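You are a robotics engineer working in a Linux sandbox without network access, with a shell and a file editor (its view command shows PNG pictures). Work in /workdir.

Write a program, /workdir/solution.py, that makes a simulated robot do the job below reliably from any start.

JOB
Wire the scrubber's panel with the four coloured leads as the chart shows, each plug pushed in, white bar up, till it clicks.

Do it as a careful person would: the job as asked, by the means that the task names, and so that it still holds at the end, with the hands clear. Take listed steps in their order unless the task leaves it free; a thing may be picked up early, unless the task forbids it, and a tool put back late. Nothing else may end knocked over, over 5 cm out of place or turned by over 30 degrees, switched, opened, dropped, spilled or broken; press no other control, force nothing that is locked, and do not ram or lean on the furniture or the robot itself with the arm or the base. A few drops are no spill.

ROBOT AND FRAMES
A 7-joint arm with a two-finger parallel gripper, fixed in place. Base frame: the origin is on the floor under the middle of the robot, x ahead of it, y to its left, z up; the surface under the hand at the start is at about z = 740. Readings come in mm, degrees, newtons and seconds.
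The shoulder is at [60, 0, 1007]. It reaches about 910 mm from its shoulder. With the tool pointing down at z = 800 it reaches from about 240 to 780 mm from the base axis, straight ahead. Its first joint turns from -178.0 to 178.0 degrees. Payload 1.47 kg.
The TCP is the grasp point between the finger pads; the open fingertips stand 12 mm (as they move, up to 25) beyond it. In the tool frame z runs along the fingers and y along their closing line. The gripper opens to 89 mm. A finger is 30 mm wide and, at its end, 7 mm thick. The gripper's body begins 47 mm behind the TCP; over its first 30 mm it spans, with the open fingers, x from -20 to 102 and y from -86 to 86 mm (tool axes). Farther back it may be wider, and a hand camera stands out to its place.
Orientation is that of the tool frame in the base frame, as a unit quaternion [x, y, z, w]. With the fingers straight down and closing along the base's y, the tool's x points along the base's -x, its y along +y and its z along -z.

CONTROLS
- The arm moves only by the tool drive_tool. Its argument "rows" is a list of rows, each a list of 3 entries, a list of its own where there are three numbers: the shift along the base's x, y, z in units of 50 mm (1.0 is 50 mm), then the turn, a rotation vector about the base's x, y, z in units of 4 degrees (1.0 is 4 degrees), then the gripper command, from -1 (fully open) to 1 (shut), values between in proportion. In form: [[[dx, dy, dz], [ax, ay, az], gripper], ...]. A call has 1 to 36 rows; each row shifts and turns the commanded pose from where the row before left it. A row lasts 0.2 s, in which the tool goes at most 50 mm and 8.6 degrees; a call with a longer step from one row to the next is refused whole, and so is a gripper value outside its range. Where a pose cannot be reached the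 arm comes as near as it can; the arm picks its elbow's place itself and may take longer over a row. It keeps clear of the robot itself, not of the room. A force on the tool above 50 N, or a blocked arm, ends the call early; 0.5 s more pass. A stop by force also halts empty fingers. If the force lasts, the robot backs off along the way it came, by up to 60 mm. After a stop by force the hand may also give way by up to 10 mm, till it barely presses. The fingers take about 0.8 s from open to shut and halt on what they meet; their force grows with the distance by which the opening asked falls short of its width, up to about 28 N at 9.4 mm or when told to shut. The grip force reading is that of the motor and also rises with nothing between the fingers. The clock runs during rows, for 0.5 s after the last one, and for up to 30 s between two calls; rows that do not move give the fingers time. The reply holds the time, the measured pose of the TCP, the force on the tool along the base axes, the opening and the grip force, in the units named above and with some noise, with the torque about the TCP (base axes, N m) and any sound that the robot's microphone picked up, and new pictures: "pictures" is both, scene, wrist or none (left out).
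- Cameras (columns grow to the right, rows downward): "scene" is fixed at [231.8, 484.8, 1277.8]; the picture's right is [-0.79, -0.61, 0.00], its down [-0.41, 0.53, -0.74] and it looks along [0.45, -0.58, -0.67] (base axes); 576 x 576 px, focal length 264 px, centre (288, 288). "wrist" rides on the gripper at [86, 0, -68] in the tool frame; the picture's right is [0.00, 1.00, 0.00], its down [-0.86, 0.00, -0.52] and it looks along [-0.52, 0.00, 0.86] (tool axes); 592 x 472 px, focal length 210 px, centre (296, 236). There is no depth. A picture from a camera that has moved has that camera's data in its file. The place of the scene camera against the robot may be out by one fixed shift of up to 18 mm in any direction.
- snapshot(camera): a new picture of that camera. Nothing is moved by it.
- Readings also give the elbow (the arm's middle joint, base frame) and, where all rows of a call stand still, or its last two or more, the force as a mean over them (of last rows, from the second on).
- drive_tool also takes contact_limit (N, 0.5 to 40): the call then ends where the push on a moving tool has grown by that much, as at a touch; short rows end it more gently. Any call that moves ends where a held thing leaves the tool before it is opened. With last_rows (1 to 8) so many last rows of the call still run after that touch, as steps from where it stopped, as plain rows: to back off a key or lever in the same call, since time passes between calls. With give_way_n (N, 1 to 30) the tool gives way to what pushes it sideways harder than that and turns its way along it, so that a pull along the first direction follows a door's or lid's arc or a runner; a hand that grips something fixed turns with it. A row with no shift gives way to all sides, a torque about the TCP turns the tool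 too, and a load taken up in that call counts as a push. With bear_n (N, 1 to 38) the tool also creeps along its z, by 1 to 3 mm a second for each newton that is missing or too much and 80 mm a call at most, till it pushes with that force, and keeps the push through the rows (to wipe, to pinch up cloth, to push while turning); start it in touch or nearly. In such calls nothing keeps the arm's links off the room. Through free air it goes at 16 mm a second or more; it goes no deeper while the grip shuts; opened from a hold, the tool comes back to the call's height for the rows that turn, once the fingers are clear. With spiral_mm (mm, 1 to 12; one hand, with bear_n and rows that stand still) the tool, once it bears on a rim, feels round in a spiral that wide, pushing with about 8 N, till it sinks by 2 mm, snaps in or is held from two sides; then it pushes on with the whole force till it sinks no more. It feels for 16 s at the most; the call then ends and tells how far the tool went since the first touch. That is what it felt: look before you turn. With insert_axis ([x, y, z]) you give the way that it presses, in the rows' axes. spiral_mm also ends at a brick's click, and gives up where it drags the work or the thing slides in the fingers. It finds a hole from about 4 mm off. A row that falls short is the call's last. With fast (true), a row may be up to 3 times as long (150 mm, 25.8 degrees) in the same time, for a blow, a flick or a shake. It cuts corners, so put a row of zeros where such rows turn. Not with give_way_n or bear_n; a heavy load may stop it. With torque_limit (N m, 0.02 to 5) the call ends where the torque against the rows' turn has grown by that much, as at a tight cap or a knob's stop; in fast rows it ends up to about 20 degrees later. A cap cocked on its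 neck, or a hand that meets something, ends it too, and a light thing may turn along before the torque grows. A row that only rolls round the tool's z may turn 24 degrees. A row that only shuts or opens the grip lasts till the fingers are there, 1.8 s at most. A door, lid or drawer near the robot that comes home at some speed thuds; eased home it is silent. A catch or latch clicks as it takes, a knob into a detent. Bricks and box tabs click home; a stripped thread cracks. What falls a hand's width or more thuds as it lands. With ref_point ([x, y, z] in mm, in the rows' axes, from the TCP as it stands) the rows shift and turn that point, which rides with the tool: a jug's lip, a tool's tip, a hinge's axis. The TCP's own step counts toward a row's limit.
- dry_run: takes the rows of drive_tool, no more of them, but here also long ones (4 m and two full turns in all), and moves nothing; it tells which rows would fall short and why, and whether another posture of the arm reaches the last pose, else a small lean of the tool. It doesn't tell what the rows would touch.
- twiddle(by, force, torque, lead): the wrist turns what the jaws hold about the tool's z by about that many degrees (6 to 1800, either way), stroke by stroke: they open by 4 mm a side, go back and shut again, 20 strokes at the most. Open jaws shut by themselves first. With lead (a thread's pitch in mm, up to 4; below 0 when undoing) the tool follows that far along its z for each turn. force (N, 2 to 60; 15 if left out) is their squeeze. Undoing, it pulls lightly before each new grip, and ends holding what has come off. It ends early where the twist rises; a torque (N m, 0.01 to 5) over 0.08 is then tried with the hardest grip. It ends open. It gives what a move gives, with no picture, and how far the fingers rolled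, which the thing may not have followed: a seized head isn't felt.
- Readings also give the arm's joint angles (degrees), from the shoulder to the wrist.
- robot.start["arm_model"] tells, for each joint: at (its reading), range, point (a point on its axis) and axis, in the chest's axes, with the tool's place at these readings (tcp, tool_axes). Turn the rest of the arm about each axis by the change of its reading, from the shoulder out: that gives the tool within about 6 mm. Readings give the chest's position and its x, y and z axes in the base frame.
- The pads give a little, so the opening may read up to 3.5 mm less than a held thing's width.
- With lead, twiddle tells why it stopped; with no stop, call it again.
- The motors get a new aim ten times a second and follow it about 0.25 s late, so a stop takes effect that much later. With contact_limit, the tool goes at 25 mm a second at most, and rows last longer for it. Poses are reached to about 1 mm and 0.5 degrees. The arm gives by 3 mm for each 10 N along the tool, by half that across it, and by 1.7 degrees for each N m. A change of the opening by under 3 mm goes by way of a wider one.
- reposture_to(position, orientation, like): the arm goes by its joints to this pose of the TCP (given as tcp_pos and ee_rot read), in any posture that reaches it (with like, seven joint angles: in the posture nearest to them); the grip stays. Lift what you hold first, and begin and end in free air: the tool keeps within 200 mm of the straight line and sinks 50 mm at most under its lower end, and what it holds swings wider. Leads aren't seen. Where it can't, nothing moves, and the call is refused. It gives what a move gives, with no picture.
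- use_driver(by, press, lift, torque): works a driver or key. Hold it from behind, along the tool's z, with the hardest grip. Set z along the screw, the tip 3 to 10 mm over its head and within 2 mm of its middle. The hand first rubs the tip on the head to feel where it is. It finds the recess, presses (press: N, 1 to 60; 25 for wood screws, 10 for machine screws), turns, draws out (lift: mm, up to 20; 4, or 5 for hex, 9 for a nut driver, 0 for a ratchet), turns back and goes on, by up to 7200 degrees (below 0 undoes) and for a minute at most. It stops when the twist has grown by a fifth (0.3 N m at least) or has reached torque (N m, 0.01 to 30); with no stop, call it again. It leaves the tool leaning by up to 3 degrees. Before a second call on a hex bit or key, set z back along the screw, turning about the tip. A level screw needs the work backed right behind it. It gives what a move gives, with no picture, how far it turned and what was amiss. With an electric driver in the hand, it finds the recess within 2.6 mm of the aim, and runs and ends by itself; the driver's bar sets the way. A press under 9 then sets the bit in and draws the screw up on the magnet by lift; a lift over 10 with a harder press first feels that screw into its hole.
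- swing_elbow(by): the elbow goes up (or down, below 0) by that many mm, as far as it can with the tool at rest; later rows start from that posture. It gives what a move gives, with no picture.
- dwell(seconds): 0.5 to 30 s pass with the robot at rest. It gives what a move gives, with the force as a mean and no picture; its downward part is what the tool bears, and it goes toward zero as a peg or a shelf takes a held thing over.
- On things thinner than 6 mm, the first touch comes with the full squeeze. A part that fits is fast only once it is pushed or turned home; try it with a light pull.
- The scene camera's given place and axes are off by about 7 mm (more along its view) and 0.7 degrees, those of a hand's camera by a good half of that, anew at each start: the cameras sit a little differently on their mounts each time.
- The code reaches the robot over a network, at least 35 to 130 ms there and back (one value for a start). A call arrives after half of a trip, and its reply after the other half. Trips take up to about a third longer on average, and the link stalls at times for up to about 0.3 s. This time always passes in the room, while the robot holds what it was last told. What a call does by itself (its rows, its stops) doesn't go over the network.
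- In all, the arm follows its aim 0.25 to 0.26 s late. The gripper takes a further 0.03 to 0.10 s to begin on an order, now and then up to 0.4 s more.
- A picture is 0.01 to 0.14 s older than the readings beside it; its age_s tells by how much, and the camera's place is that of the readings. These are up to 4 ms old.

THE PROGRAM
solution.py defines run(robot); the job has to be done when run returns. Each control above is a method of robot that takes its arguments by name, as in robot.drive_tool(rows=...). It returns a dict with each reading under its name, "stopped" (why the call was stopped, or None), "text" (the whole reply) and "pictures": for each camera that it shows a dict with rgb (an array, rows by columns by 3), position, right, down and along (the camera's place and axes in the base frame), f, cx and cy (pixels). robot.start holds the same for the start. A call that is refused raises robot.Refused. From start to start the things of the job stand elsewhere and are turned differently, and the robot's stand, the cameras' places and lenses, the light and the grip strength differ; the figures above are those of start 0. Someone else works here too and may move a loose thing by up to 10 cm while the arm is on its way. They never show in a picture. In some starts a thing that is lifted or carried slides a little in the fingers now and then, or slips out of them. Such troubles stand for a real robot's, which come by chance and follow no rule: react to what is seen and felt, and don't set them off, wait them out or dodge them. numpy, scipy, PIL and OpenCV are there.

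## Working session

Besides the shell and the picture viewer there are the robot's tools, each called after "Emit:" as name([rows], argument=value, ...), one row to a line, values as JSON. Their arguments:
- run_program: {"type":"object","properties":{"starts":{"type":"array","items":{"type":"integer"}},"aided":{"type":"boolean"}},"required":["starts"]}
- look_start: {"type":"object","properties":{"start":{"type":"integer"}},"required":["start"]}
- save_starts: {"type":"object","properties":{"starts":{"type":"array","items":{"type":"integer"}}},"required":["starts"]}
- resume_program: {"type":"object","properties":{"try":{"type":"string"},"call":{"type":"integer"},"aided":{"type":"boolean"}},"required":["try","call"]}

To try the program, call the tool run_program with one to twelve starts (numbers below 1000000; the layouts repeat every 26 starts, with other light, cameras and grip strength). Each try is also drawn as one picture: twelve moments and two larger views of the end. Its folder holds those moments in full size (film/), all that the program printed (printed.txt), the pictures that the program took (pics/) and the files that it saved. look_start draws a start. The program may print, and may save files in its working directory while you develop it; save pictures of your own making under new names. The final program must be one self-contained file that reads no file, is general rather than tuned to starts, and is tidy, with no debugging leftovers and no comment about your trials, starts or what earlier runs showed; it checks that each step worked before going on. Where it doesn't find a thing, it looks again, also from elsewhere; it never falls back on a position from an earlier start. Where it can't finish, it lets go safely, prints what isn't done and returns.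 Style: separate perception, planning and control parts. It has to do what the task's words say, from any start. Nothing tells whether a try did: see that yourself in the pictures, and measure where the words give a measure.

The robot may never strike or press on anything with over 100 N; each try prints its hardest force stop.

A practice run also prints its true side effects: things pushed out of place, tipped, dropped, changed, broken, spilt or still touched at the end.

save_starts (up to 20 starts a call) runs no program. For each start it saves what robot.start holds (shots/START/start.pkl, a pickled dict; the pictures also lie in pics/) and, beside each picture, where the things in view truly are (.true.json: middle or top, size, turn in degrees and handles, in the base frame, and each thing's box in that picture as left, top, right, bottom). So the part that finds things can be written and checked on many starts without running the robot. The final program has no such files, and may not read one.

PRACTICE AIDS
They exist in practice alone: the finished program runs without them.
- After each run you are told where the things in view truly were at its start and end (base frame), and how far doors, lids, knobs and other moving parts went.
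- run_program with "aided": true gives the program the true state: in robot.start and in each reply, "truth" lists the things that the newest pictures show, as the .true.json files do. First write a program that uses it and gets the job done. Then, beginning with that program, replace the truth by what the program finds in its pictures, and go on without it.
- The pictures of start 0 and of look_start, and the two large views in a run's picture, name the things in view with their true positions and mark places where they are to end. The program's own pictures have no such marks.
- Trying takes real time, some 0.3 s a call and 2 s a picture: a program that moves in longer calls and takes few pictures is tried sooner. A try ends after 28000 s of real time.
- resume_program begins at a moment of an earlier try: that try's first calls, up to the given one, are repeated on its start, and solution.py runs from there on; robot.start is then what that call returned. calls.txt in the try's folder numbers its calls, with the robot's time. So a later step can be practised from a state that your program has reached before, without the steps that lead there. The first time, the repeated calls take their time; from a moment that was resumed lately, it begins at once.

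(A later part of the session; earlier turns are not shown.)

```bash
cd /workdir && cat src/c_plugs.py
```

```text
# ---- Plugs ---------------------------------------------------------------------------

def plug_parts():
    """The convex parts of a plug, each as its corner points."""
    back, front, wide, high, bevel = PLUG_BACK, PLUG_FRONT, PLUG_HALF_WIDTH, PLUG_HALF_HEIGHT, 1.2
    full = [(back, front), (-wide, wide), (-high, high)]
    inset = [(low + bevel, top - bevel) for low, top in full]
    body = [corners(*(full[k] if k == axis else inset[k] for k in range(3))) for axis in range(3)]

    def rings(*sections):
        angles = np.arange(8) * np.pi / 4
        return np.array([(x, r * np.cos(a), r * np.sin(a)) for x, r in sections for a in angles])

    parts = {
        "body": np.concatenate(body),
        "nose": corners((front, PLUG_TIP), (-8.4, 8.4), (-5.4, 5.4)),
        "rib": corners((front, PLUG_TIP), (-2.5, 2.5), (5.0, 7.8)),
        "bar": corners((0.5, front), (-2.5, 2.5), (high + 0.2,)),
        "boot": rings((back, 4.8), (PLUG_TAIL, 3.4)),
        "cable": rings((PLUG_TAIL, 2.3), (PLUG_TAIL - 10, 2.3)),
    }
    for axis, side in itertools.product(range(3), (0, 1)):
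        parts[axis, side] = corners(*((full[k][side],) if k == axis else full[k] for k in range(3)))
    return parts


PLUG_PARTS = plug_parts()


class Patch:
    """The piece of a picture around one plug, to be compared with drawings of a plug."""

    # What the layers of a drawing are expected to hold of the lead's colour and of grey:
    # background, the body's three faces in sight, bar, black parts, cable.
    EXPECTED = np.array([[0, 0.85], [0.8, 0], [0.8, 0], [0.8, 0], [0, 1.3], [0, 0.3], [0.85, 0]])
    FIRMNESS = np.array([0.3, 0.02, 0.02, 0.02, 0.2, 1.0, 0.05])

    def __init__(self, view, colour, middle, on_table=True, in_hand=False):
        """Only on the table is the background plain; elsewhere little but the colour counts."""
        self.view, self.weights = view, np.array([1.0, 0.6 if on_table else 0.05])
        radius = 36.0 if on_table else 30.0
        ball = middle + radius * corners(*[(-0.62, 0.62)] * 3)
        outline = view.project(np.concatenate([ball, middle + radius * np.r_[np.eye(3), -np.eye(3)]]))
        inside = fill_hull(np.zeros(view.grey.shape, np.uint8), outline, 1) > 0
        stride = max(1, int(np.sqrt(inside.sum() / 1500)))
        usable = inside & ~grown(sum(mask for name, mask in view.leads.items() if name != colour), 5)
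        rows, columns = np.nonzero((usable if in_hand else usable & view.free)[::stride, ::stride])
        self.pixels = np.stack([columns, rows], axis=1) * float(stride)
        smooth = cv2.GaussianBlur(view.tint, (0, 0), 0.5 * stride)[::stride, ::stride]
        basis = np.stack([COLOURS[colour], np.ones(3)])
        self.content = smooth[rows, columns] @ np.linalg.pinv(basis)
        self.blur = 0.55 * np.hypot(0.8, 0.5 * stride)
        self.area = max(len(rows), 1)
        self.firmness = self.FIRMNESS * self.area * (0.04 if on_table else 0.002)

    def _cover(self, outline):
        hull = cv2.convexHull(outline.astype(np.float32))[:, 0].astype(float)
        if len(hull) < 3:
            return np.zeros(len(self.pixels))
        normal = (np.roll(hull, -1, axis=0) - hull)[:, ::-1] * [1, -1]
        normal /= np.linalg.norm(normal, axis=1, keepdims=True)
        outside = (normal @ self.pixels.T - (hull * normal).sum(axis=1)[:, None]).max(axis=0)
        return 0.5 - 0.5 * np.tanh(outside / (2 * self.blur))

    def draw(self, plug):
        """How much of each pixel each layer covers, with the plug at this pose."""
        camera = inverse(plug) @ self.view.camera
        eye = camera[:3, 3]

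        def cover(part):
            return self._cover(self.view.project(PLUG_PARTS[part], camera))

        layers = np.zeros((len(self.EXPECTED), len(self.pixels)))
        layers[0] = 1

        def paint(layer, share):
            layers[:] *= 1 - share
            layers[layer] += share

        def paint_end(front):
            if front:
                paint(5, np.maximum(cover("nose"), cover("rib")))
            else:
                paint(6, cover("cable"))
                paint(5, cover("boot"))

        in_front = {True: eye[0] > PLUG_FRONT, False: eye[0] < PLUG_BACK}
        for front in (True, False):
            if not in_front[front]:
                paint_end(front)
        shown = [in_front[True] or in_front[False], abs(eye[1]) > PLUG_HALF_WIDTH,
                 abs(eye[2]) > PLUG_HALF_HEIGHT]
        faces = np.array([(cover((axis, int(eye[axis] > 0))) + 1e-4) * shown[axis] for axis in range(3)])
        body = cover("body")
        layers *= 1 - body
        layers[1:4] += body * faces / (faces.sum(axis=0) + 1e-9)
        if eye[2] > PLUG_HALF_HEIGHT:
            paint(4, cover("bar"))
        for front in (True, False):
            if in_front[front]:
                paint_end(front)
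        return layers

    def misfit(self, plug):
        """The difference between the picture and the best shading of a plug at this pose."""
        layers = self.draw(plug)
        system = layers @ layers.T + np.diag(self.firmness)
        change = np.linalg.solve(system, layers @ (self.content - layers.T @ self.EXPECTED))
        errors = np.concatenate([layers.T @ (self.EXPECTED + change) - self.content,
                                 np.sqrt(self.firmness)[:, None] * change]) * self.weights
        return (errors / np.sqrt(1 + np.abs(errors) / 0.3)).ravel()

    def blank_cost(self):
        """What is left unexplained if there is no plug at all."""
        errors = (self.content - [0, np.median(self.content[:, 1])]) * self.weights
        return (errors ** 2 / (1 + np.abs(errors) / 0.3)).sum()


def refine_plug(patches, start, freedom, rounds=8, pivot=0.0):
    """Adjusts a plug's pose to the patches. Returns the pose and what is left unexplained.

    freedom tells how far each of the six ways to move (in the plug's frame) may plausibly go;
    it turns about the point that lies pivot ahead of its middle.
    """
    free = np.flatnonzero(freedom)
    stiffness = 0.35 / np.asarray(freedom, float)[free]
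    probe = np.array([0.2, 0.2, 0.2, 0.8, 0.8, 0.8])[free]
    ahead, back = start @ pose([pivot, 0, 0]), pose([-pivot, 0, 0])

    def place(x):
        step = np.zeros(6)
        step[free] = x
        return ahead @ nudge(step) @ back

    def misfit(x):
        return np.concatenate([patch.misfit(place(x)) for patch in patches] + [stiffness * x])

    x = np.zeros(len(free))
    errors = misfit(x)
    for _ in range(rounds):
        slopes = np.stack([(misfit(x + step) - errors) / step.sum() for step in np.diag(probe)], axis=1)
        step = -np.linalg.lstsq(slopes, errors, rcond=None)[0]
        trials = [(x + gain * step, misfit(x + gain * step)) for gain in (1.0, 2.0)]
        better = min(trials, key=lambda trial: trial[1] @ trial[1])
        if better[1] @ better[1] > 0.9995 * (errors @ errors):
            break
        x, errors = better
    return place(x), float(errors @ errors)


@dataclass(eq=False)
class Plug:
    colour: str
    pose: np.ndarray
    match: float        # the share of the picture's contrast there that a plug explains

    @property
    def place(self):
        return self.pose[:3, 3]

    @property
    def vague(self):
        """Whether little more than its place is known."""
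        return self.match < (0.66 if self.upright else 0.75)

    @property
    def roll(self):
        return np.degrees(np.arctan2(self.pose[2, 1], self.pose[2, 2]))

    @property
    def pitch(self):
        return np.degrees(np.arcsin(self.pose[2, 0]))

    @property
    def upright(self):
        return abs(self.roll) < 45 and abs(self.pitch) < 30

    @property
    def tilt(self):
        """The roll away from the nearest of its faces; zero if too small to be told."""
        tilt = (self.roll + 45) % 90 - 45
        return tilt if abs(tilt) > 6 else 0.0

    @property
    def half_height(self):
        return PLUG_HALF_WIDTH if 45 < abs(self.roll) < 135 else PLUG_HALF_HEIGHT

    @property
    def width(self):
        return 2 * (PLUG_HALF_WIDTH + PLUG_HALF_HEIGHT - self.half_height)

    @property
    def propped(self):
        """Whether something lies under it."""
        return self.place[2] > self.half_height + 2 or self.tilt != 0 or abs(self.pitch) > 6


def patches_of(views, colour, middle, on_table=True, others=()):
    """The patches of those views that show this spot, the best first, with other plugs left out."""
    near = middle + corners((-14, 14), (-14, 14), (0,))
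    views = [view for view in views if view.sees(view.project(near)[None]).all()]
    views.sort(key=lambda view: np.linalg.norm(view.camera[:3, 3] - middle))
    patches = [Patch(view.without(bulk_of(others)), colour, middle, on_table) for view in views[:3]]
    return [patch for patch in patches if patch.area > 100]


def bulk_of(plugs):
    """Convex solids that hide plugs at these poses."""
    return [transform(plug, 1.15 * PLUG_PARTS[part]) for plug in plugs for part in ("body", "nose", "boot")]


def freedom_for(patches):
    """One view cannot tell a plug's height."""
    return [15, 15, 15, 40, 40, 40] if len(patches) > 1 else [15, 15, 1, 5, 5, 40]


def match_of(patches, cost):
    return 1 - cost / max(sum(patch.blank_cost() for patch in patches), 1e-6)


def fit_plug(patches, colour, start):
    """The plug that explains the patches best; it lies flat unless they clearly say otherwise."""
    fit, cost = refine_plug(patches, start, freedom_for(patches))
    if fit[2, 2] > 0.95 and fit[2, 3] < 2 * PLUG_HALF_HEIGHT:
        lying = pose([*fit[:2, 3], PLUG_HALF_HEIGHT], heading(fit))
        flat, flat_cost = refine_plug(patches, lying, [15, 15, 0.6, 0, 0, 40])
        if flat_cost < (1.1 if len(patches) > 1 else 1.3) * cost:
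            fit, cost = flat, flat_cost
    return Plug(colour, fit, match_of(patches, cost))


def measure_plug(views, colour, middle, known=(), others=()):
    """Fits a plug, lying any way up, to what the views show around this spot.

    A plug that the last look showed there is tried first, as it may not have moved.
    """
    patches = patches_of(views, colour, middle, others=others)
    if len(patches) < (2 if middle[2] > PLUG_HALF_WIDTH + 2 else 1):
        return None
    for plug in known:
        if plug.colour == colour and plug.match > 0.8 and np.linalg.norm(plug.place - middle) < 12:
            again = fit_plug(patches, colour, plug.pose)
            unturned = np.allclose(again.pose[:3, :3], plug.pose[:3, :3], atol=0.1)
            if unturned and again.match > max(0.8, plug.match - 0.04):
                return again
    guesses = []
    for roll in (0, 90, -90, 180) + (45, -45) * int(middle[2] > PLUG_HALF_WIDTH + 2):
        height = PLUG_HALF_WIDTH if abs(roll) == 90 else PLUG_HALF_HEIGHT
        poses = [pose([*middle[:2], max(height, middle[2])], yaw, 0, roll) for yaw in range(0, 360, 20)]
        start = min(poses, key=lambda guess: (patches[0].misfit(guess) ** 2).sum())
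        guesses += [start] if roll else [start, start @ pose(yaw=180)]
    rough = [refine_plug(patches[:2], guess, freedom_for(patches), rounds=3) for guess in guesses]
    rough.sort(key=lambda fit: fit[1])
    close = [fit[0] for fit in rough[:3] if fit[1] < 1.3 * rough[0][1]]
    return max((fit_plug(patches, colour, guess) for guess in close), key=lambda plug: plug.match)


def coloured_blobs(views, colour, height):
    """Places at this height over the table where this colour is as thick as a plug, the plainest first.

    Each comes with the points of the blob around it.
    """
    grid = plane_grid(HeightMap.XS, HeightMap.YS, height)
    disc = cv2.getStructuringElement(cv2.MORPH_ELLIPSE, (11, 11)).astype(np.float32)
    disc /= disc.sum()
    total, weight = np.zeros(grid.shape[:2]), np.zeros(grid.shape[:2])
    for view in views:
        pixels, eye = view.project(grid), view.camera[:3, 3]
        behind = eye + (grid - eye) * eye[2] / (eye[2] - height)
        nearness = (200 / np.linalg.norm(grid - eye, axis=2)) ** 6
        nearness *= cv2.filter2D(view.read(view.free, pixels), -1, disc) > 0.7
        nearness *= (behind[..., 0] > TABLE_FRONT) & (np.abs(behind[..., 1]) < TABLE_HALF_WIDTH)
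        total += nearness * cv2.filter2D(view.read(view.leads[colour] & view.free, pixels), -1, disc)
        weight += nearness
    thickness = cv2.GaussianBlur(total / (weight + 1e-4), (0, 0), 2.0) * HeightMap.open_table()
    thick, blobs = grid[thickness > 0.36], []
    while thickness.max() > 0.36 and len(blobs) < 5:
        row, column = np.unravel_index(thickness.argmax(), thickness.shape)
        blobs.append((grid[row, column], thick[np.linalg.norm(thick - grid[row, column], axis=1) < 55]))
        cv2.circle(thickness, (int(column), int(row)), 10, 0, -1)
    return blobs


def measure_pair(views, colour, blob):
    """Fits two plugs that lie side by side to a blob, each with the other one left out."""
    middle = blob.mean(axis=0)
    _, spread, axes = np.linalg.svd(blob - middle, full_matrices=False)
    step = axes[0] * max(10.0, 0.9 * spread[0] / np.sqrt(len(blob)))
    places, plugs = [middle + step, middle - step], [None, Plug(colour, pose(middle - step), 0.0)]
    for index in (0, 1, 0):
        plugs[index] = measure_plug(views, colour, places[index], others=[plugs[1 - index].pose])
        if plugs[index] is None:
            return []
        places[index] = plugs[index].place
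    return plugs if distance(plugs[0].pose, plugs[1].pose) > 14 else []


def with_candidate(found, plug):
    """These plugs and a new one, the clearest first; of two at one place, only the clearer stays."""
    rivals = [other for other in found if distance(plug.pose, other.pose) < 14 + 10 * other.vague]
    if plug.match <= 0.4 or plug.place[2] <= 4 or any(other.match >= plug.match for other in rivals):
        return found
    return sorted([other for other in found if other not in rivals] + [plug], key=lambda one: -one.match)


def find_plugs(views, colour, count, seated, known=()):
    """Up to count loose plugs of this colour: on the table, or else hanging on cables above it."""
    views = [view.without(bulk_of(socket_pose(socket) for socket in seated)) for view in views]
    found = []
    for height in (PLUG_HALF_HEIGHT, 24.0, 42.0):
        for index, (spot, blob) in enumerate(coloured_blobs(views, colour, height)):
            sure = [plug for plug in found if plug.match > 0.74]
            if len(sure) >= count:
                return sure[:count]
            offsets = [plug.place - spot for plug in sure]
            if any(np.hypot(x, y) < 12 + 0.7 * abs(z) for x, y, z in offsets):
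                continue
            plugs = [measure_plug(views, colour, spot, known, [plug.pose for plug in sure])]
            if count > 1 and not sure and not index and plugs[0] and plugs[0].match < 0.74:
                plugs += measure_pair(views, colour, blob)
            for plug in filter(None, plugs):
                found = with_candidate(found, plug)
    found = found[:count]
    if len(found) == 2 and distance(found[0].pose, found[1].pose) < 60:
        for index, plug in enumerate(found):
            patches = patches_of(views, colour, plug.place, others=[found[1 - index].pose])
            found[index] = fit_plug(patches, colour, plug.pose) if patches else plug
    return found


def measure_seated(patches, colour, home):
    """The plug that sticks in a socket, home or a little short of it; None if there is none."""
    if (patches[0].content[:, 0] > 0.25).mean() <= 0.05:
        return None
    starts = [shifted(home, [x, 0, 0]) for x in (0, -8)]
    fits = [refine_plug(patches, start, [10, 0.3, 0.2, 0, 2, 2], pivot=18) for start in starts]
    fit, cost = min(fits, key=lambda fit: fit[1])
    plug = Plug(colour, fit, match_of(patches, cost))
    x, y, z = plug.place - home[:3, 3]
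    log("      socket", SOCKET_Y.index(home[1, 3]), np.round([x, y, z], 1), round(plug.pitch, 1), "match", round(plug.match, 2), len(patches))
    in_line = -13 < x < 4 and max(abs(y), abs(z)) < 4
    return plug if in_line and plug.match > 0.6 + 0.018 * max(0, -x - 2) else None


def find_seated(views, wiring):
    """For each socket that is well in sight: the plug of its colour that sticks in it, or None."""
    found = {}
    for socket, colour in enumerate(wiring):
        home = socket_pose(socket)
        near = [view for view in views if distance(view.camera, home) < 330]
        patches = patches_of(near, colour, home[:3, 3] - [4, 0, 0], on_table=False)[:2]
        if patches:
            found[socket] = measure_seated(patches, colour, home)
    return found


def measure_held(view, colour, hand, expected):
    """The pose, in the hand's frame, of the plug between the fingers; None if there is none.

    One picture tells the plug's bearing well, but its distance and pitch only roughly. So the
    distance stays as expected, and so does the pitch unless it has clearly changed.
    """
    patch = Patch(view, colour, transform(hand, expected[:3, 3]), on_table=False, in_hand=True)
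    if (patch.content[:, 0] > 0.25).mean() < 0.04:
        return None
    starts = [hand @ expected @ pose([x, 0, z]) for x, z in ((0, 0), (4, 3), (-4, -4))]
    fits = [refine_plug([patch], start, [15, 1, 15, 0, 40, 0]) for start in starts]
    seen = inverse(hand) @ min(fits, key=lambda fit: fit[1])[0]
    eye = transform(inverse(hand), view.camera[:3, 3])
    sight = (seen[:3, 3] - eye) / np.linalg.norm(seen[:3, 3] - eye)
    turn = np.degrees(Rotation.from_matrix(seen[:3, :3] @ expected[:3, :3].T).magnitude())
    log("   in hand: off", (seen[:3, 3] - expected[:3, 3]).round(1), "pitch", round(Plug("", seen, 0).pitch - Plug("", expected, 0).pitch, 1))
    held = (seen if turn > 8 else expected).copy()
    held[:3, 3] = eye + sight * ((expected[:3, 3] - eye) @ sight)
    return held


def held_by_touch(held, hand, error):
    """Slides a held plug's pose along the camera's line of sight, so that its x changes by error."""
    sight = held[:3, 3] - CAMERA_IN_HAND
    return shifted(held, sight * np.clip(error, -6, 6) / (hand[0, :3] @ sight))


# ---- What lies on the table ----------------------------------------------------------

class HeightMap:
    """Heights above the table around the panel's front, in cells of 2 mm."""

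    XS, YS = np.arange(-400.0, 200, 2), np.arange(-620.0, 620, 2)

    def __init__(self, heights=None):
        self.heights = np.zeros((len(self.XS), len(self.YS)), np.float32) if heights is None else heights

    @classmethod
    def open_table(cls):
        """Marks the cells before and beside the panel."""
        return cls.XS[:, None] < np.where(np.abs(cls.YS) < 345, 10, 110)

    def cells(self, points):
        return (np.asarray(points)[..., :2] - [self.XS[0], self.YS[0]]) / 2

    def at(self, points):
        cells = np.round(self.cells(points)).astype(int)
        return self.heights[np.clip(cells[..., 0], 0, len(self.XS) - 1),
                            np.clip(cells[..., 1], 0, len(self.YS) - 1)]

    def outline(self, points):
        mask = np.zeros(self.heights.shape, np.uint8)
        hull = cv2.convexHull(np.round(self.cells(points)[:, ::-1] * 16).astype(np.int32))
        return cv2.fillConvexPoly(mask, hull, 1, shift=4) > 0

    def add(self, points):
        """Adds a convex solid, given by its corners, with all that is under it."""
        inside = self.outline(points)
        self.heights[inside] = np.maximum(self.heights[inside], points[:, 2].max())


def colour_codes(view):
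    """For each pixel: 0 if the hand hides it, 1 if it shows no lead, else 2 + the lead's index."""
    codes = view.free.astype(np.uint8)
    for size in (3, 1):
        for index, mask in enumerate(view.leads.values()):
            codes[grown(mask, size) & view.free] = 2 + index
    return codes


def map_leads(views):
    """Where each lead lies and how high: a place is taken where all views agree on its colour."""
    levels = np.arange(-9.0, 58, 3)
    xs = HeightMap.XS[HeightMap.XS < 110]
    votes = np.zeros((1 + len(COLOURS), len(levels), len(xs), len(HeightMap.YS)), np.uint8)
    for view in views:
        codes = colour_codes(view)
        near = np.flatnonzero(np.abs(HeightMap.YS - view.camera[1, 3]) < 1.3 * view.camera[2, 3])
        for index, level in enumerate(levels):
            pixels = np.clip(view.project(plane_grid(xs, HeightMap.YS[near], level)), -9, 9999)
            seen = cv2.remap(codes, pixels.astype(np.float32), None, cv2.INTER_NEAREST)
            for code, count in enumerate(votes[:, index], start=1):
                count[:, near[0]:near[-1] + 1] += seen == code
    possible = (votes[0] == 0) & HeightMap.open_table()[:len(xs)]
    maps = {}
    for name, count in zip(COLOURS, votes[1:]):
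        taken = possible & (count > 1)
        pieces, _ = ndimage.label(taken, np.ones((3, 3, 3)))
        for label, box in enumerate(ndimage.find_objects(pieces), start=1):
            afloat = levels[box[0].start] > 6
            if afloat and max(side.stop - side.start for side in box[1:]) < 12:
                taken[box] &= pieces[box] != label
        middle = np.tensordot(levels.astype(np.float32), taken, 1) / np.maximum(taken.sum(axis=0), 1)
        glimpsed = (possible & (count == 1))[np.searchsorted(levels, 3)]
        measured = taken.any(axis=0) & (middle > -4)
        maps[name] = HeightMap()
        maps[name].heights[:len(xs)] = np.where(measured, np.maximum(middle + 2, 4), 4 * glimpsed)
    return maps


def trace_cable(lead, plug, length=220.0):
    """Poses along the cable from this plug's tail on, each with its x axis toward the plug."""
    if plug.vague:
        guesses = (Plug(plug.colour, pose(plug.place, yaw), 1.0) for yaw in range(0, 360, 20))
        return max((trace_cable(lead, guess, length) for guess in guesses),
                   key=lambda course: distance(course[:12][-1], plug.pose) if course else 0)
    support = HeightMap(cv2.GaussianBlur((lead.heights > 0).astype(np.float32), (0, 0), 1.2))
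    point, yaw = transform(plug.pose, [PLUG_TAIL, 0, 0]), heading(plug.pose)
    turns = np.arange(-30.0, 31, 5)
    course, unseen = [], []
    while len(course) * CABLE_STEP < length and len(unseen) < 4:
        steps = CABLE_STEP * direction(yaw + turns)
        scores = sum(support.at(point - ahead * steps) for ahead in (1, 1.5, 2)) / 3
        yaw += turns[(scores - 0.003 * np.abs(turns)).argmax()]
        point = point - CABLE_STEP * direction(yaw)
        unseen.append(pose([*point[:2], max(lead.at(point), 4) - 2], yaw))
        if support.at(point) > 0.3:
            course, unseen = course + unseen, []
    return course


@dataclass
class Table:
    """All that one look along the panel has shown."""
    leads: dict         # colour: HeightMap
    loose: list         # plugs on the table
    seated: dict        # socket: the plug in it

    def anchored(self, colour):
        """Whether both ends of this lead are in their sockets."""
        return sum(plug.colour == colour for plug in self.seated.values()) == 2


def read_table(views, wiring, before):
    """What these views show; a socket that is not in sight stays as it was before."""
    seated = {socket: plug for socket, plug in {**before.seated, **find_seated(views, wiring)}.items() if plug}
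    loose = []
    for colour in COLOURS:
        count = sum(wanted == colour and socket not in seated for socket, wanted in enumerate(wiring))
        loose += find_plugs(views, colour, count, seated, before.loose) if count else []
    return Table(map_leads(views), loose, seated)
```

```bash
cd /workdir && sed -n 1,330p src/d_planning.py
```

```text
# ======================================================================================
# Planning
# ======================================================================================

CARRY_Z = 70.0          # a carried plug passes over those that are already in
HAUL_Z = 165.0          # a cable held this high lifts a plug that hung over the table's edge clear
SAFE_Z = 150.0          # at this height the hand passes over the whole panel
LEAD_SPAN = 340.0       # how far apart a lead's plugs may be without a pull on its cable
NOSE_UP = 3.0           # how far a plug's nose is raised as it meets the socket
DETOUR = 10.0           # the cost of handling a plug once more before it can be put in


class Reach:
    """What the arm can reach.

    The last joint's stop lies just where the camera faces the robot, so the wrist is always
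    wound to one side (+1 or -1) of it, and gets only a little past the stop by swinging the elbow.
    """

    UPPER_ARM, FOREARM, FOREARM_KINK, WRIST_OFFSET, WRIST_TO_TCP = 297.7, 351.2, 12.75, 76.0, 247.0

    def __init__(self, panel, side):
        self.panel, self.side = panel, side
        self.shoulder = transform(inverse(panel), SHOULDER)

    def slack(self, hand, side):
        """Positive if the arm reaches this pose with room to spare; in about degrees."""
        turns = -side * np.radians(np.arange(8.0, 150, 6))
        outward = np.outer(np.cos(turns), hand[:3, 0]) + np.outer(np.sin(turns), hand[:3, 1])
        arm = hand[:3, 3] + self.WRIST_TO_TCP * hand[:3, 2] - self.WRIST_OFFSET * outward - self.shoulder
        length = np.linalg.norm(arm, axis=1)
        cosine = (self.FOREARM ** 2 + length ** 2 - self.UPPER_ARM ** 2) / (2 * self.FOREARM * length)
        swing = np.degrees(np.arccos(np.clip(cosine, -1, 1))) + self.FOREARM_KINK
        across = (np.cross(outward, hand[:3, 2]) * arm).sum(axis=1)
        needed = np.abs(np.degrees(np.arctan2(across, (outward * arm).sum(axis=1))))
        return np.minimum.reduce([0.82 * swing - needed, (638 - length) / 2, (length - 200) / 2]).max()

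    def choose_side(self, hands):
        """The side that serves all these poses best, and its cost (infinite if neither does)."""
        costs = {}
        for side in (self.side, -self.side):
            slack = min(self.slack(hand, side) for hand in hands)
            costs[side] = np.inf if slack <= 0 else 0.4 * max(0, 6 - slack) + 0.5 * (side != self.side)
        side = min(costs, key=costs.get)
        return side, costs[side]

    def bearing(self, place):
        """The direction from the shoulder to this place."""
        offset = place - self.shoulder
        return np.degrees(np.arctan2(offset[1], offset[0]))

    def overhead(self, hand, side):
        """This pose at the safe height, and drawn toward the shoulder if that is too far out."""
        lifted = shifted(hand, [0, 0, max(0, SAFE_Z - hand[2, 3])])
        inward = -direction(self.bearing(hand[:3, 3]))
        choices = [shifted(lifted, back * inward) for back in range(0, 61, 15)]
        return next((choice for choice in choices if self.slack(choice, side) > 2), lifted)

    def viewpoint(self, camera, yaw, pitch):
        """A pose of the hand that brings the camera as nearly as can be to this place and turn."""
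        bearing = self.bearing(camera)
        toward = np.sign(wrap(bearing + 30 * self.side - yaw))
        changes = itertools.product(range(0, 121, 6), range(0, 31, 6), range(-80, 241, 40))
        for turn, lean, nearer in sorted(changes, key=lambda c: c[0] + 2 * c[1] + abs(c[2])):
            eye = pose(camera - nearer * direction(bearing), yaw + toward * turn, pitch + lean)
            hand = eye @ pose(-CAMERA_IN_HAND)
            if self.slack(hand, self.side) > 3:
                return hand
        return None


def survey_viewpoints(table, effort, first, all_sockets):
    """Places for the camera (x, y, z, yaw, pitch) along the part of the panel where work is left.

    With more effort they are spread more widely, and lie elsewhere.
    """
    places = [plug.place for plug in table.loose]
    ys = [y for socket, y in enumerate(SOCKET_Y) if socket not in table.seated] + [y for _, y, _ in places]
    if effort or first:
        ys = [side * (340 + 50 * min(effort, 3)) for side in (-1, 1)]
    ends = [SOCKET_Y[0], SOCKET_Y[-1]] if all_sockets or not ys else [min(ys) - 40, max(ys) + 40]
    low, high = min(ys + ends), max(ys + ends)
    count = max(3, int(np.ceil((high - low) / 170)) + 1)
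    xs, z = ((-220, -120), 240) if effort < 2 else (((-90, -180), 200), ((-200, -300), 260))[effort % 2]
    viewpoints = []
    for index, y in enumerate((low + high) / 2 + np.linspace(-0.5, 0.5, count) * max(high - low, 220)):
        nearest = min((place[0] for place in places if abs(place[1] - y) < 200), default=0)
        x = xs[(index + effort) % 2]
        viewpoints.append((min(x, nearest + 10 - 0.7 * (max(xs) - x)), y, z, 0, 0))
    return viewpoints


# ---- What is in the way --------------------------------------------------------------

@functools.lru_cache(maxsize=None)
def hand_underside(gap):
    """Points all over the undersides of the hand's parts, and points between the fingertips."""
    body = [((-22, 22), (-gap / 2 - 54, gap / 2 + 54), (42,)), ((-104, -20), (-28, 28), (46,)),
            ((-60, 60), (-60, 60), (85,)), ((-100, 100), (-100, 100), (190,))]
    points = []
    for (x0, x1), (y0, y1), (z, *_) in finger_boxes(gap) + body:
        step = 2.5 if z < -10 else 6.0 if z < 50 else 20.0
        xs, ys = (np.linspace(a, b, int((b - a) / step) + 2) for a, b in ((x0, x1), (y0, y1)))
        points.append(plane_grid(xs, ys, z).reshape(-1, 3))
    between = plane_grid(np.linspace(-15, 15, 13), np.linspace(-gap / 2, gap / 2, 13), -FINGER_LENGTH)
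    return np.concatenate(points), between.reshape(-1, 3)


def backed_off(hand):
    """The pose from which the fingers slide down over what they are to hold."""
    return shifted(hand, 22 * np.cross(direction(heading(hand)), hand[:3, 1]))


def plug_outline(plug, margin=0.0):
    """Corner points around a plug, from its tip to its tail."""
    wide, high = PLUG_HALF_WIDTH + margin, PLUG_HALF_HEIGHT
    return transform(plug, np.concatenate([
        corners((PLUG_BACK - margin, PLUG_TIP + margin), (-wide, wide), (-high, high)),
        corners((PLUG_TAIL - margin,), (-3 - margin, 3 + margin), (0,))]))


@functools.lru_cache(maxsize=None)
def panel_heights():
    panel = HeightMap()
    panel.add(corners((1, 200), (-344, 344), (7,)))
    panel.add(corners((LABEL_X - 3, 200), (-333, 333), (92,)))
    panel.add(corners((48, 200), (-333, 333), (140,)))
    panel.add(corners((170, 200), (-720, 720), (400,)))
    for y in SOCKET_Y:
        panel.add(corners((-1, LABEL_X), (y - 17, y + 17), (SOCKET_Z + 15,)))
    return panel.heights


def brink(spot):
    """The cost of leaving something at this pose for its being near the table's front edge."""
    return (max(0, TABLE_FRONT + 100 - spot[0, 3]) / 20) ** 3


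class Surroundings:
    """What is in the hand's way when it handles one plug: solid things, and cables that give."""

    def __init__(self, table, plug):
        self.table, self.plug = table, plug
        self.solid = HeightMap(panel_heights().copy())
        for other in table.loose + list(table.seated.values()):
            if other is not plug:
                self.solid.add(plug_outline(other.pose, 0.5))
        self.own_cable = trace_cable(table.leads[plug.colour], plug)
        own = table.leads[plug.colour].heights.copy()
        own[self.solid.outline(plug_outline(plug.pose, 6))] = 0
        for piece in [plug.pose @ pose([PLUG_TAIL - 6, 0, 0])] + self.own_cable:
            own[self.solid.outline(transform(piece, corners((-7, 7), (-7, 7), (0,))))] = 0
        others = [lead.heights for colour, lead in table.leads.items() if colour != plug.colour]
        self.cables = HeightMap(np.maximum.reduce(others + [own]))
        loops = [lead.heights for colour, lead in table.leads.items() if table.anchored(colour)]
        self.loops = HeightMap(sum(loops, HeightMap().heights))

    def collides(self, hand, gap):
        """Whether the hand meets something solid at this pose or on its way straight down to it."""
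        points = transform(hand, hand_underside(gap)[0])
        return bool((self.solid.at(points) > points[:, 2]).any())

    def snag(self, hand, gap):
        """The cost of the cables that the hand would press down or catch between its fingers."""
        if self.collides(hand, gap) or self.collides(backed_off(hand), gap):
            return np.inf
        pressed, caught = (np.maximum(self.cables.at(points) - points[:, 2] - 1, 0)
                           for points in (transform(hand, part) for part in hand_underside(gap)))
        return 0.3 * (np.minimum(pressed / 4, 1) + pressed / 20).sum() + 0.9 * np.minimum(caught / 4, 1).sum()

    def hooks(self, hands):
        """Whether the fingers, going through these poses, catch a lead that is in at both ends."""
        tips = np.concatenate([transform(hand, hand_underside(22.0)[1]) for hand in hands])
        return (self.loops.at(tips) > np.maximum(tips[:, 2] - 2, 0)).sum() > 4

    def cover(self):
        """The cost of the cables that would be lifted with the plug."""
        top = plane_grid(np.arange(PLUG_TAIL - 6, PLUG_TIP, 2.5), np.arange(-7.5, 8, 2.5), 0).reshape(-1, 3)
        on_body = top[:, 0] > PLUG_BACK
        points, surface = transform(self.plug.pose, top), self.plug.place[2] + np.where(on_body, 7, 3)
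        any_cable, loop = self.cables.at(points) > surface, self.loops.at(points) > surface
        return (any_cable * np.where(on_body, 1.2, 0.4) + 0.8 * loop).sum()

    def burden(self):
        """The cost of the other plugs that lie on this one's cable and would be scooped up by it."""
        lead, cost = self.table.leads[self.plug.colour], 0.0
        for other in self.table.loose:
            if other.colour != self.plug.colour and other.propped:
                heights = lead.heights[lead.outline(plug_outline(other.pose, 9))]
                if ((heights > 0) & (heights < other.place[2] + 4)).sum() > 5:
                    cost += DETOUR * np.clip(2 - distance(other.pose, self.plug.pose) / 130, 0.2, 1.2)
        return cost

    def overlying(self):
        """The colours of the leads that lie across this plug's cable."""
        around = plane_grid(np.arange(-4.0, 5, 2), np.arange(-4.0, 5, 2), 0).reshape(-1, 3)
        pieces = [self.plug.pose @ pose([PLUG_TAIL, 0, 0])] + self.own_cable
        near = np.array([transform(piece, around) for piece in pieces])
        own = np.maximum(self.table.leads[self.plug.colour].at(near).max(axis=1), 4)
        return [colour for colour, lead in self.table.leads.items()
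                if self.plug.place[2] < 20 and (lead.at(near).max(axis=1) > own + 1).any()]

    def passed(self, goal):
        """Those of the overlying leads that the plug passes on its straight way to this pose."""
        way = np.linspace(self.plug.place, goal[:3, 3], 120)
        return {colour for colour in self.overlying if self.table.leads[colour].at(way).any()}

    def clutter(self, spot):
        """The cost of having a plug lie at this pose."""
        points = transform(spot, plane_grid(np.arange(-30.0, 31, 4), np.arange(-28.0, 29, 4), 0).reshape(-1, 3))
        return 0.3 * (self.solid.at(points) > 0).sum() + 0.012 * self.cables.at(points).sum() + brink(spot)


# ---- Grasps --------------------------------------------------------------------------

@dataclass
class Grasp:
    plug: Plug
    hand: np.ndarray
    gap: float          # the opening with which the fingers come down
    cost: float
    part: str           # where the fingers go: "body" or "cable"
    proper: bool = False    # whether the plug can be pushed home with this grasp

    def held(self):
        """The plug's pose in the hand once the fingers have squared its body."""
        held = inverse(self.hand) @ self.plug.pose
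        forward = held[:3, 0] * [1, 0, 1] / np.hypot(held[0, 0], held[2, 0])
        side = np.abs(held[1, 1:3]).argmax()
        across = np.array([0.0, np.sign(held[1, 1 + side]), 0.0])
        axes = [across, np.cross(forward, across)] if side == 0 else [np.cross(across, forward), across]
        held[:3, :3], held[1, 3] = np.stack([forward] + axes, axis=1), 0
        return held

    def carrying(self, start, goal):
        """Poses of the hand that take the plug from under the sockets, up, along the panel, and down."""
        beneath = max(0, plug_outline(start)[:, 0].max() + 7) if abs(start[1, 3]) < SOCKET_Y[0] + 45 else 0
        freed = shifted(start, [-beneath, 0, 3])
        lifted, over = (shifted(end, [0, 0, max(CARRY_Z - end[2, 3], 15)]) for end in (freed, goal))
        away = [shifted(end, [min(0, -60 - end[0, 3]), 0, 0]) for end in (lifted, over)]
        return [plug @ inverse(self.held) for plug in (freed, lifted, *away, over, goal)]


def hand_astride(place, yaw, gap, front, below, floor, lean=0.0, roll=0.0):
    """The hand astride a line through this place.

    Its fingers reach front past the place and below under it, but stay floor above the table.
    """
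    axes = pose(yaw=yaw, roll=roll)[:3, :3]
    hand = pose(place, yaw, 0, roll) @ pose(pitch=lean)
    wide = gap / 2 + FINGER_THICKNESS
    tips = corners((-FINGER_HALF_WIDTH, FINGER_HALF_WIDTH), (-wide, wide), (-FINGER_LENGTH,))
    local = transform(pose(pitch=lean), tips)
    hand = shifted(hand, axes @ [front - local[:, 0].max(), 0, -below - local[:, 2].min()])
    return shifted(hand, axes[:, 2] * max(0, floor - transform(hand, tips)[:, 2].min()) / axes[2, 2])


def body_grasps(around, rolls=(0,)):
    """The ways to take a plug by its body that hit nothing solid, the best first."""
    plug = around.plug
    if plug.vague:
        return []
    pitch = plug.pitch if abs(plug.pitch) > 6 else 0.0
    rooms = ((15, 0), (10, 1), (6, 4))
    fronts = ((9.5, 0), (5, 1.5), (0, 4), (-6, 8), (18, 3), (28, 8))
    postures = ((0, 0), (0, 8), (0, 14), (0, 20), (180, 0))
    found = []
    for (room, room_cost), (front, front_cost), (back, lean), roll, tip in itertools.product(
            rooms, fronts, postures, {plug.tilt + roll for roll in rolls} | {plug.tilt / 2}, (1.5, 6.0)):
        askew = abs(roll - plug.tilt)
        if (lean > 10 or askew) and (tip > 2 or front < 5):
            continue
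        gap = plug.width + room
        sense = -1 if back else 1
        hand = hand_astride(plug.place, heading(plug.pose) + back, gap, front, plug.half_height + 1 - tip,
                            tip, lean + sense * pitch, sense * roll)
        shallow = max(0, -transform(inverse(hand), plug.place)[2] - FINGER_LENGTH + 2.5)
        cost = room_cost + front_cost + 0.4 * (tip - 1.5) + 0.1 * lean + 0.3 * askew + 1.5 * shallow
        proper = plug.upright and not back and 0 <= front < 10 and askew < 5
        found.append(Grasp(plug, hand, gap, cost + around.snag(hand, gap), "body", proper))
    return sorted((grasp for grasp in found if grasp.cost < np.inf), key=lambda grasp: grasp.cost)


def cable_grasps(around):
    """The ways to take a plug's cable that hit nothing solid, the best first.

    A cable's height is only roughly known, so it is best to reach far below it.
    Far from the plug it is taken only if it runs straight, since a pull would merely unbend it.
    """
    found = []
    for index, piece in list(enumerate(around.own_cable))[2::2]:
        arc = (index + 1) * CABLE_STEP - PLUG_TAIL
        if arc > STIFF_LENGTH and distance(piece, around.plug.pose) < 0.95 * arc:
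            break
        depths = [(22, 0), (8, 4)] if piece[2, 3] > 10 else [(22, 0)]
        for gap, back, roll, (below, risk) in itertools.product((22.0, 14.0), (0, 180), (0, -10, 10), depths):
            yaw = heading(piece) + back
            hand = hand_astride(piece[:3, 3], yaw, gap, FINGER_HALF_WIDTH, below, 0.3, roll=roll)
            cost = 2 + 0.25 * index + 0.3 * (22 - gap) + 0.5 * abs(roll) + 2 * bool(back) + risk
            found.append(Grasp(around.plug, hand, gap, cost + around.snag(hand, gap), "cable"))
    return sorted((grasp for grasp in found if grasp.cost < np.inf), key=lambda grasp: grasp.cost)


# ---- Steps ---------------------------------------------------------------------------

@dataclass
class Errand:
    """A loose plug, the socket that it is meant for, and the pose of its lead's other plug."""
    plug: Plug
    socket: int
    partner: np.ndarray
    anchored: bool = False      # whether that other plug is in its socket


@dataclass
class Step:
    """Take hold and follow a path; then push the plug into a socket, or just let go."""
    kind: str
    grasp: Grasp
    path: list
    side: int
    cost: float
    socket: int = None
    further: tuple = ()     # poses after the path that the arm has to reach in order to push
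```

```bash
cd /workdir && sed -n 331,700p src/d_planning.py
```

```text
def cheapest(steps):
    possible = [step for step in steps if step and step.cost < np.inf]
    return min(possible, key=lambda step: step.cost, default=None)


def before_socket(socket):
    """The pose from which a plug is pushed in. Its nose points a little up, as the push tips it down."""
    return socket_pose(socket) @ pose([PLUG_TIP - 21, 0, 0.6], pitch=NOSE_UP) @ pose([-PLUG_TIP, 0, 0])


def sprung_back(spot, anchor):
    """How a plug laid at this pose comes to lie, as the cable from its seated partner turns it."""
    chord = (spot - anchor)[:2, 3]
    bow = np.clip(103 - 0.22 * np.linalg.norm(chord), 0, 90)
    return pose(spot[:3, 3], np.degrees(np.arctan2(chord[1], chord[0])) - np.sign(chord[1]) * bow)


def apart(wiring, one, other):
    """Whether the leads of these two colours need not cross once they are in."""
    order = [colour for colour in wiring if colour in (one, other)]
    return one != other and order[0] != order[2]


class Planner:
    """Chooses the next step from what lies on the table."""

    def __init__(self, reach, table, wiring, tried):
        """tried holds the earlier steps that did not bring a plug home; their like is avoided."""
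        self.reach, self.table, self.wiring, self.tried = reach, table, wiring, tried

    def step(self, kind, grasp, path, cost, socket=None, further=()):
        """Makes a step, and adds the costs of its grasp and of reaching it all."""
        above = shifted(grasp.hand, [0, 0, 70])
        side, strain = self.reach.choose_side([grasp.hand, above, *path[-2:], *further])
        for old in self.tried:
            same_plug = distance(old.grasp.plug.pose, grasp.plug.pose) < 25
            if same_plug and (old.kind, old.grasp.part) == (kind, grasp.part):
                same_grasp = np.abs(old.grasp.hand - grasp.hand)[:3].dot([30, 30, 30, 1]).max() < 4
                cost += 2 + 3 * same_grasp + 2 * (distance(old.path[-1], path[-1]) < 40)
        return Step(kind, grasp, path, side, cost + grasp.cost + strain, socket, tuple(further))

    def tangle(self, errand, colours):
        """The cost of carrying a plug back over these leads, which hooks its cable round them.

        A single hook does no harm where the two leads cross in the end anyway.
        """
        count = sum(3 if apart(self.wiring, colour, errand.plug.colour) else 1 for colour in colours)
        return 1.5 * DETOUR * max(0, count - 1)

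    def insertion(self, around, grasps, socket):
        """The best of these grasps with which the arm also reaches the socket."""
        best = None
        for grasp in grasps:
            if grasp.proper and (best is None or grasp.cost < best.cost):
                home = socket_pose(socket) @ inverse(grasp.held)
                entered, beyond = shifted(home, [-3, 0, 0]), shifted(home, [8, 0, 0])
                if not around.collides(entered, 22.0):
                    path = grasp.carrying(grasp.plug.pose, before_socket(socket))
                    best = cheapest([best, self.step("insert", grasp, path, 0, socket, [beyond])])
        return best

    def presses(self, socket):
        return sum(old.kind == "press" and old.socket == socket for old in self.tried)

    def pressing(self, socket):
        """Taking a plug that sticks in its socket by its body again, which squares it, and pushing it home."""
        if self.presses(socket) > 3:
            return None
        plug, home, steps = self.table.seated[socket], socket_pose(socket), []
        around = Surroundings(self.table, plug)
        for (room, room_cost), lean in itertools.product(((12, 0), (7, 1)), (0, 8, 14, 20)):
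            gap = plug.width + room
            pressed = hand_astride(home[:3, 3], 0, gap, 6, PLUG_HALF_HEIGHT + 0.2 * lean, 0, lean)
            hand = shifted(pressed, [min(plug.place[0] - home[0, 3], 0), 0, 0])
            grasp = Grasp(plug, hand, gap, 0.1 * lean + room_cost + around.snag(hand, gap), "body")
            steps.append(self.step("press", grasp, [pressed], 0, socket, [shifted(pressed, [8, 0, 0])]))
        return cheapest(steps)

    def putting_down(self, grasp, start):
        """The path that lays a plug, which is held at this pose before a socket, on a free place near by."""
        around, paths = Surroundings(self.table, grasp.plug), []
        for x, y in itertools.product(range(-160, -59, 20), range(-100, 101, 20)):
            spot = pose([x, start[1, 3] + y, PLUG_HALF_HEIGHT + 1.5])
            path = grasp.carrying(start, spot)
            strain = max(0, 3 - self.reach.slack(path[-1], self.reach.side))
            paths.append((around.clutter(spot) + 0.015 * distance(spot, start) + strain, path))
        return min(paths, key=lambda path: path[0])[1]

    def prospect(self, errand, around, spot):
        """The cost of having the plug lie at this pose, from where it has to be put in later.

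        A cable from a seated plug that is left in a hairpin would spring out over the table's edge.
        """
        hairpin = 0.0
        if errand.anchored:
            hairpin = max(0, 150 - abs(spot[1, 3] - errand.partner[1, 3])) * max(0, -80 - spot[0, 3]) / 400
            spot = sprung_back(spot, errand.partner)
        plug = Plug(errand.plug.colour, spot, 1.0)
        hands = {lean: hand_astride(plug.place, heading(spot), 36, 9.5, 7.5, 1.5, lean) for lean in (0, 14, 20)}
        grasps = [Grasp(plug, hand, 36, 0.1 * lean, "body", True) for lean, hand in hands.items()]
        onward = self.insertion(around, grasps, errand.socket)
        far = distance(spot, socket_pose(errand.socket))
        taut = max(0, distance(spot, errand.partner) - LEAD_SPAN)
        return around.clutter(spot) + (onward.cost if onward else DETOUR) + 0.01 * far + 0.1 * taut + hairpin

    def laying(self, errand, around, grasps):
        """Carrying the plug to a free place.

        One that does not lie bar up is let go half turned over; its cable does the rest.
        """
        plug = errand.plug
        face = 90 * round(plug.roll / 90)
        releases = [(3.5 - turn / 10, pose([0, 0, 12], roll=face - turn * np.sign(face))) for turn in (35, 10)]
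        releases = releases if face else [(0, pose([0, 0, 1.5]))]
        spots = [pose([x, SOCKET_Y[errand.socket] + y, PLUG_HALF_HEIGHT], yaw) for x, y, yaw in
                 itertools.product(range(-220, -69, 30), range(-150, 151, 30), range(-45, 46, 15))]
        side = np.sign((SOCKET_Y[errand.socket] if errand.anchored else plug.place[1]) - errand.partner[1, 3])
        spots = [spot for spot in spots if (spot[1, 3] - errand.partner[1, 3]) * side > 50]
        spots.sort(key=lambda spot: around.clutter(spot) + 0.01 * distance(spot, plug.pose)
                   + 0.02 * abs(heading(spot)))
        spots = sorted(((self.prospect(errand, around, spot), spot) for spot in spots[:80]), key=lambda s: s[0])
        best = None
        for grasp in grasps if spots else ():
            if best and grasp.cost + spots[0][0] >= best.cost:
                break
            if self.reach.choose_side([grasp.hand])[1] < np.inf:
                for (cost, spot), (extra, release) in itertools.product(spots[:30], releases):
                    path = grasp.carrying(plug.pose, spot @ release)
                    best = cheapest([best, self.step("lay", grasp, path, cost + extra)])
        return best

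    def drag(self, around, grasp, way, length, outlook):
        """Drawing a grasp so far this way; None if the plug would not follow as planned.

        A long pull, or one on the cable far from the plug, has to go along the cable.
        """
        chord = (grasp.hand - grasp.plug.pose)[:3, 3]
        lengthwise = grasp.part == "cable" and chord @ way >= 0.88 * np.linalg.norm(chord)
        if not lengthwise and (length > 120 or np.linalg.norm(chord) > STIFF_LENGTH):
            return None
        sweep = [shifted(grasp.hand, back * way + [0, 0, 5]) for back in range(0, length + 1, 15)]
        snags = sum(around.snag(hand, 22.0 if grasp.part == "body" else 5.0) for hand in sweep[1:])
        cost = outlook + 0.15 * snags + 2 * DETOUR * around.hooks(sweep[1:]) + 0.5 * brink(sweep[-1])
        hanging = max(0, transform(grasp.hand, hand_underside(grasp.gap)[0])[:, 2].min() - 8)
        return self.step("drag", grasp, [sweep[0], sweep[-1], shifted(sweep[-1], [0, 0, -4 - hanging])], cost)

    def dragging(self, errand, around, grasps):
        """Drawing the plug backward over the table, by its body or its cable, from under other things."""
        plug = errand.plug
        grasps = [grasp for grasp in grasps if self.reach.choose_side([grasp.hand])[1] < np.inf]
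        grasps.sort(key=lambda grasp: grasp.cost)
        far = [grasp for grasp in grasps[8:] if distance(grasp.hand, plug.pose) > STIFF_LENGTH]
        yaw = heading(around.own_cable[0] if plug.vague and around.own_cable else plug.pose)
        steps, in_the_way = [], around.passed(before_socket(errand.socket))
        for turn, length in itertools.product(range(-90, 91, 30), (45, 75, 105, 150)) if grasps else ():
            way = -direction(yaw + turn)
            spot = pose([*(plug.place + length * way)[:2], PLUG_HALF_HEIGHT], yaw)
            outlook = self.prospect(errand, around, spot) + 0.02 * abs(turn) + 0.01 * length
            outlook += 2 * self.tangle(errand, in_the_way - around.passed(spot))
            steps += [self.drag(around, grasp, way, length, outlook) for grasp in grasps[:8] + far[:3]]
        return cheapest(steps)

    def hauling(self, anchor, socket):
        """Fetching a plug that hangs over the table's edge, by the cable from its seated partner.

        The plug is lifted and lands before its socket; the hand draws back as it lays the cable down.
        """
        course = trace_cable(self.table.leads[anchor.colour], anchor, 300)
        course = [piece for piece in course if TABLE_FRONT + 5 < piece[0, 3] < TABLE_FRONT + 30]
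        if not course:
            return None
        end = Plug(anchor.colour, course[-1] @ pose([PLUG_TAIL, 0, 0], 180), 1.0)
        inward = 0.3 * (anchor.place - end.place)
        raised = shifted(end.pose, [inward[0], inward[1], HAUL_Z - end.place[2]])
        toward = np.sign(SOCKET_Y[socket] - anchor.place[1])
        swing = ((-200, 105, HAUL_Z, 0.5), (-100, 185, HAUL_Z, 1), (-215, 130, 14, 1), (-215, 130, 4, 1))
        grasps, steps = cable_grasps(Surroundings(self.table, end)), []
        for grasp, turn in itertools.product(grasps[:12], (100, 80, 60)):
            pieces = [pose([x, anchor.place[1] + toward * y, z], 180 - toward * turn * share)
                      for x, y, z, share in swing]
            path = [piece @ inverse(grasp.held) for piece in [raised] + pieces]
            steps.append(self.step("haul", grasp, path, 0.1 * (100 - turn)))
        return cheapest(steps)

    def remedy(self, errand, around):
        """A step that makes it easier to put this plug in."""
        grasps = body_grasps(around, rolls=(0, -8, 8, -15, 15))
        drag = self.dragging(errand, around, grasps + cable_grasps(around))
        lay = self.laying(errand, around, grasps)
        log("         drag", drag and (drag.cost, drag.grasp.cost, drag.grasp.hand[:3, 3].round(), drag.path[-1][:3, 3].round()), "lay", lay and lay.cost, len(around.overlying))
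        if drag:
            drag.cost += 2.0 if errand.plug.upright else DETOUR
        if lay:
            hooked = around.passed(lay.path[-1]) | around.passed(before_socket(errand.socket))
            lay.cost += around.cover() + around.burden() + 2 * self.tangle(errand, hooked)
        return cheapest([drag, lay])

    def errands(self):
        """Gives each loose plug its socket, left to left, so that no lead gets a loop."""
        errands = []
        for colour in COLOURS:
            sockets = [socket for socket, wanted in enumerate(self.wiring) if wanted == colour]
            empty = [socket for socket in sockets if socket not in self.table.seated]
            loose = [plug for plug in self.table.loose if plug.colour == colour]
            loose.sort(key=lambda plug: -transform(plug.pose, [-70, 0, 0])[1])
            if len(loose) == len(empty) == 2:
                errands += [Errand(loose[end], empty[end], loose[1 - end].pose) for end in (0, 1)]
            elif loose and empty:
                socket = min(empty, key=lambda socket: abs(SOCKET_Y[socket] - loose[0].place[1]))
                errands.append(Errand(loose[0], socket, socket_pose(sum(sockets) - socket), len(empty) == 1))
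        return errands

    def next_step(self):
        """The most promising step for the plugs that are not in, or None."""
        errands = self.errands()
        lost = set(range(len(SOCKET_Y))) - set(self.table.seated) - {errand.socket for errand in errands}
        best = cheapest(self.hauling(anchor, socket) for socket in lost
                        for anchor in self.table.seated.values() if anchor.colour == self.wiring[socket])
        options = []
        for errand, regret in zip(errands, regrets(errands, self.wiring)):
            around = Surroundings(self.table, errand.plug)
            step = self.insertion(around, body_grasps(around), errand.socket)
            log("      option", errand.plug.colour, errand.socket, "regret %.1f cover %.1f burden %.1f" % (regret, around.cover(), around.burden()), step and round(float(step.cost), 1))
            if step:
                step.cost += regret + around.cover() + around.burden()
                step.cost += self.tangle(errand, around.passed(before_socket(errand.socket)))
            options.append((regret, errand, around))
            best = cheapest([best, step])
        for regret, errand, around in sorted(options, key=lambda option: option[0]):
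            if best is None or best.cost > DETOUR + regret + 3:
                step = self.remedy(errand, around)
                log("      remedy", errand.plug.colour, errand.socket, step and (step.kind, step.grasp.part, round(float(step.cost), 1)))
                if step:
                    step.cost = DETOUR + regret + 0.6 * step.cost
                best = cheapest([best, step])
        return best


# ---- The order of the plugs ----------------------------------------------------------

def cable_course(one, other):
    """Points of a curve along which a cable will roughly lie, with its plugs at these poses."""
    t = np.linspace(0, 1, 40)[:, None]
    for bulge in range(300, 0, -15):
        a, b, c, d = (transform(plug, [PLUG_TAIL - back, 0, 0])[:2]
                      for plug, back in ((one, 0), (one, bulge), (other, bulge), (other, 0)))
        points = (1 - t) ** 3 * a + 3 * (1 - t) ** 2 * t * b + 3 * (1 - t) * t ** 2 * c + t ** 3 * d
        if np.linalg.norm(np.diff(points, axis=0), axis=1).sum() < CABLE_LENGTH - 10:
            break
    return points


def regrets(errands, wiring):
    """For each errand: how much more trouble is to be expected in all if it is done first.

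    Trouble comes where a plug is carried past its partner (a loop), where it drags its partner
    along, and where a cable comes to lie across a plug that has yet to be taken, or fences it in.
    """
    everything = frozenset(range(len(errands)))
    leads = {frozenset(i for i in everything if errands[i].plug.colour == colour) for colour in COLOURS}

    @functools.lru_cache(maxsize=None)
    def covering(moved):
        first, *second = (errands[i] for i in moved)
        other_end = socket_pose(second[0].socket) if second else first.partner
        course = cable_course(socket_pose(first.socket), other_end)
        costs = []
        for errand in errands:
            way = np.linspace(errand.plug.place[:2], [-60, SOCKET_Y[errand.socket]], 40)
            gaps = np.linalg.norm(way[:, None] - course, axis=2).min(axis=1)
            covered = (1.8 if second or first.anchored else 1.0) * np.exp(-(gaps[0] / 30) ** 2)
            fenced = apart(wiring, errand.plug.colour, first.plug.colour) and gaps.min() < 8
            costs.append(DETOUR * max(covered, 2.0 * fenced))
        return costs

    def trouble(index, done):
        errand, cost = errands[index], 0.0
        for lead in leads:
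            if lead & done and index not in lead:
                cost += covering(lead & done)[index]
            elif index in lead and len(lead - done) == 2:
                start, goal = np.array([errand.plug.place[1], SOCKET_Y[errand.socket]]) - errand.partner[1, 3]
                cost += 3 * DETOUR * np.clip((20 - goal * np.sign(start)) / 50, 0, 1)
                cost += 0.03 * max(0, distance(socket_pose(errand.socket), errand.partner) - LEAD_SPAN)
        return cost

    @functools.lru_cache(maxsize=None)
    def still_to_come(done):
        return min((trouble(i, done) + still_to_come(done | {i}) for i in everything - done), default=0.0)

    nothing = frozenset()
    least = still_to_come(nothing)
    return [trouble(i, nothing) + still_to_come(frozenset([i])) - least for i in range(len(errands))]
```

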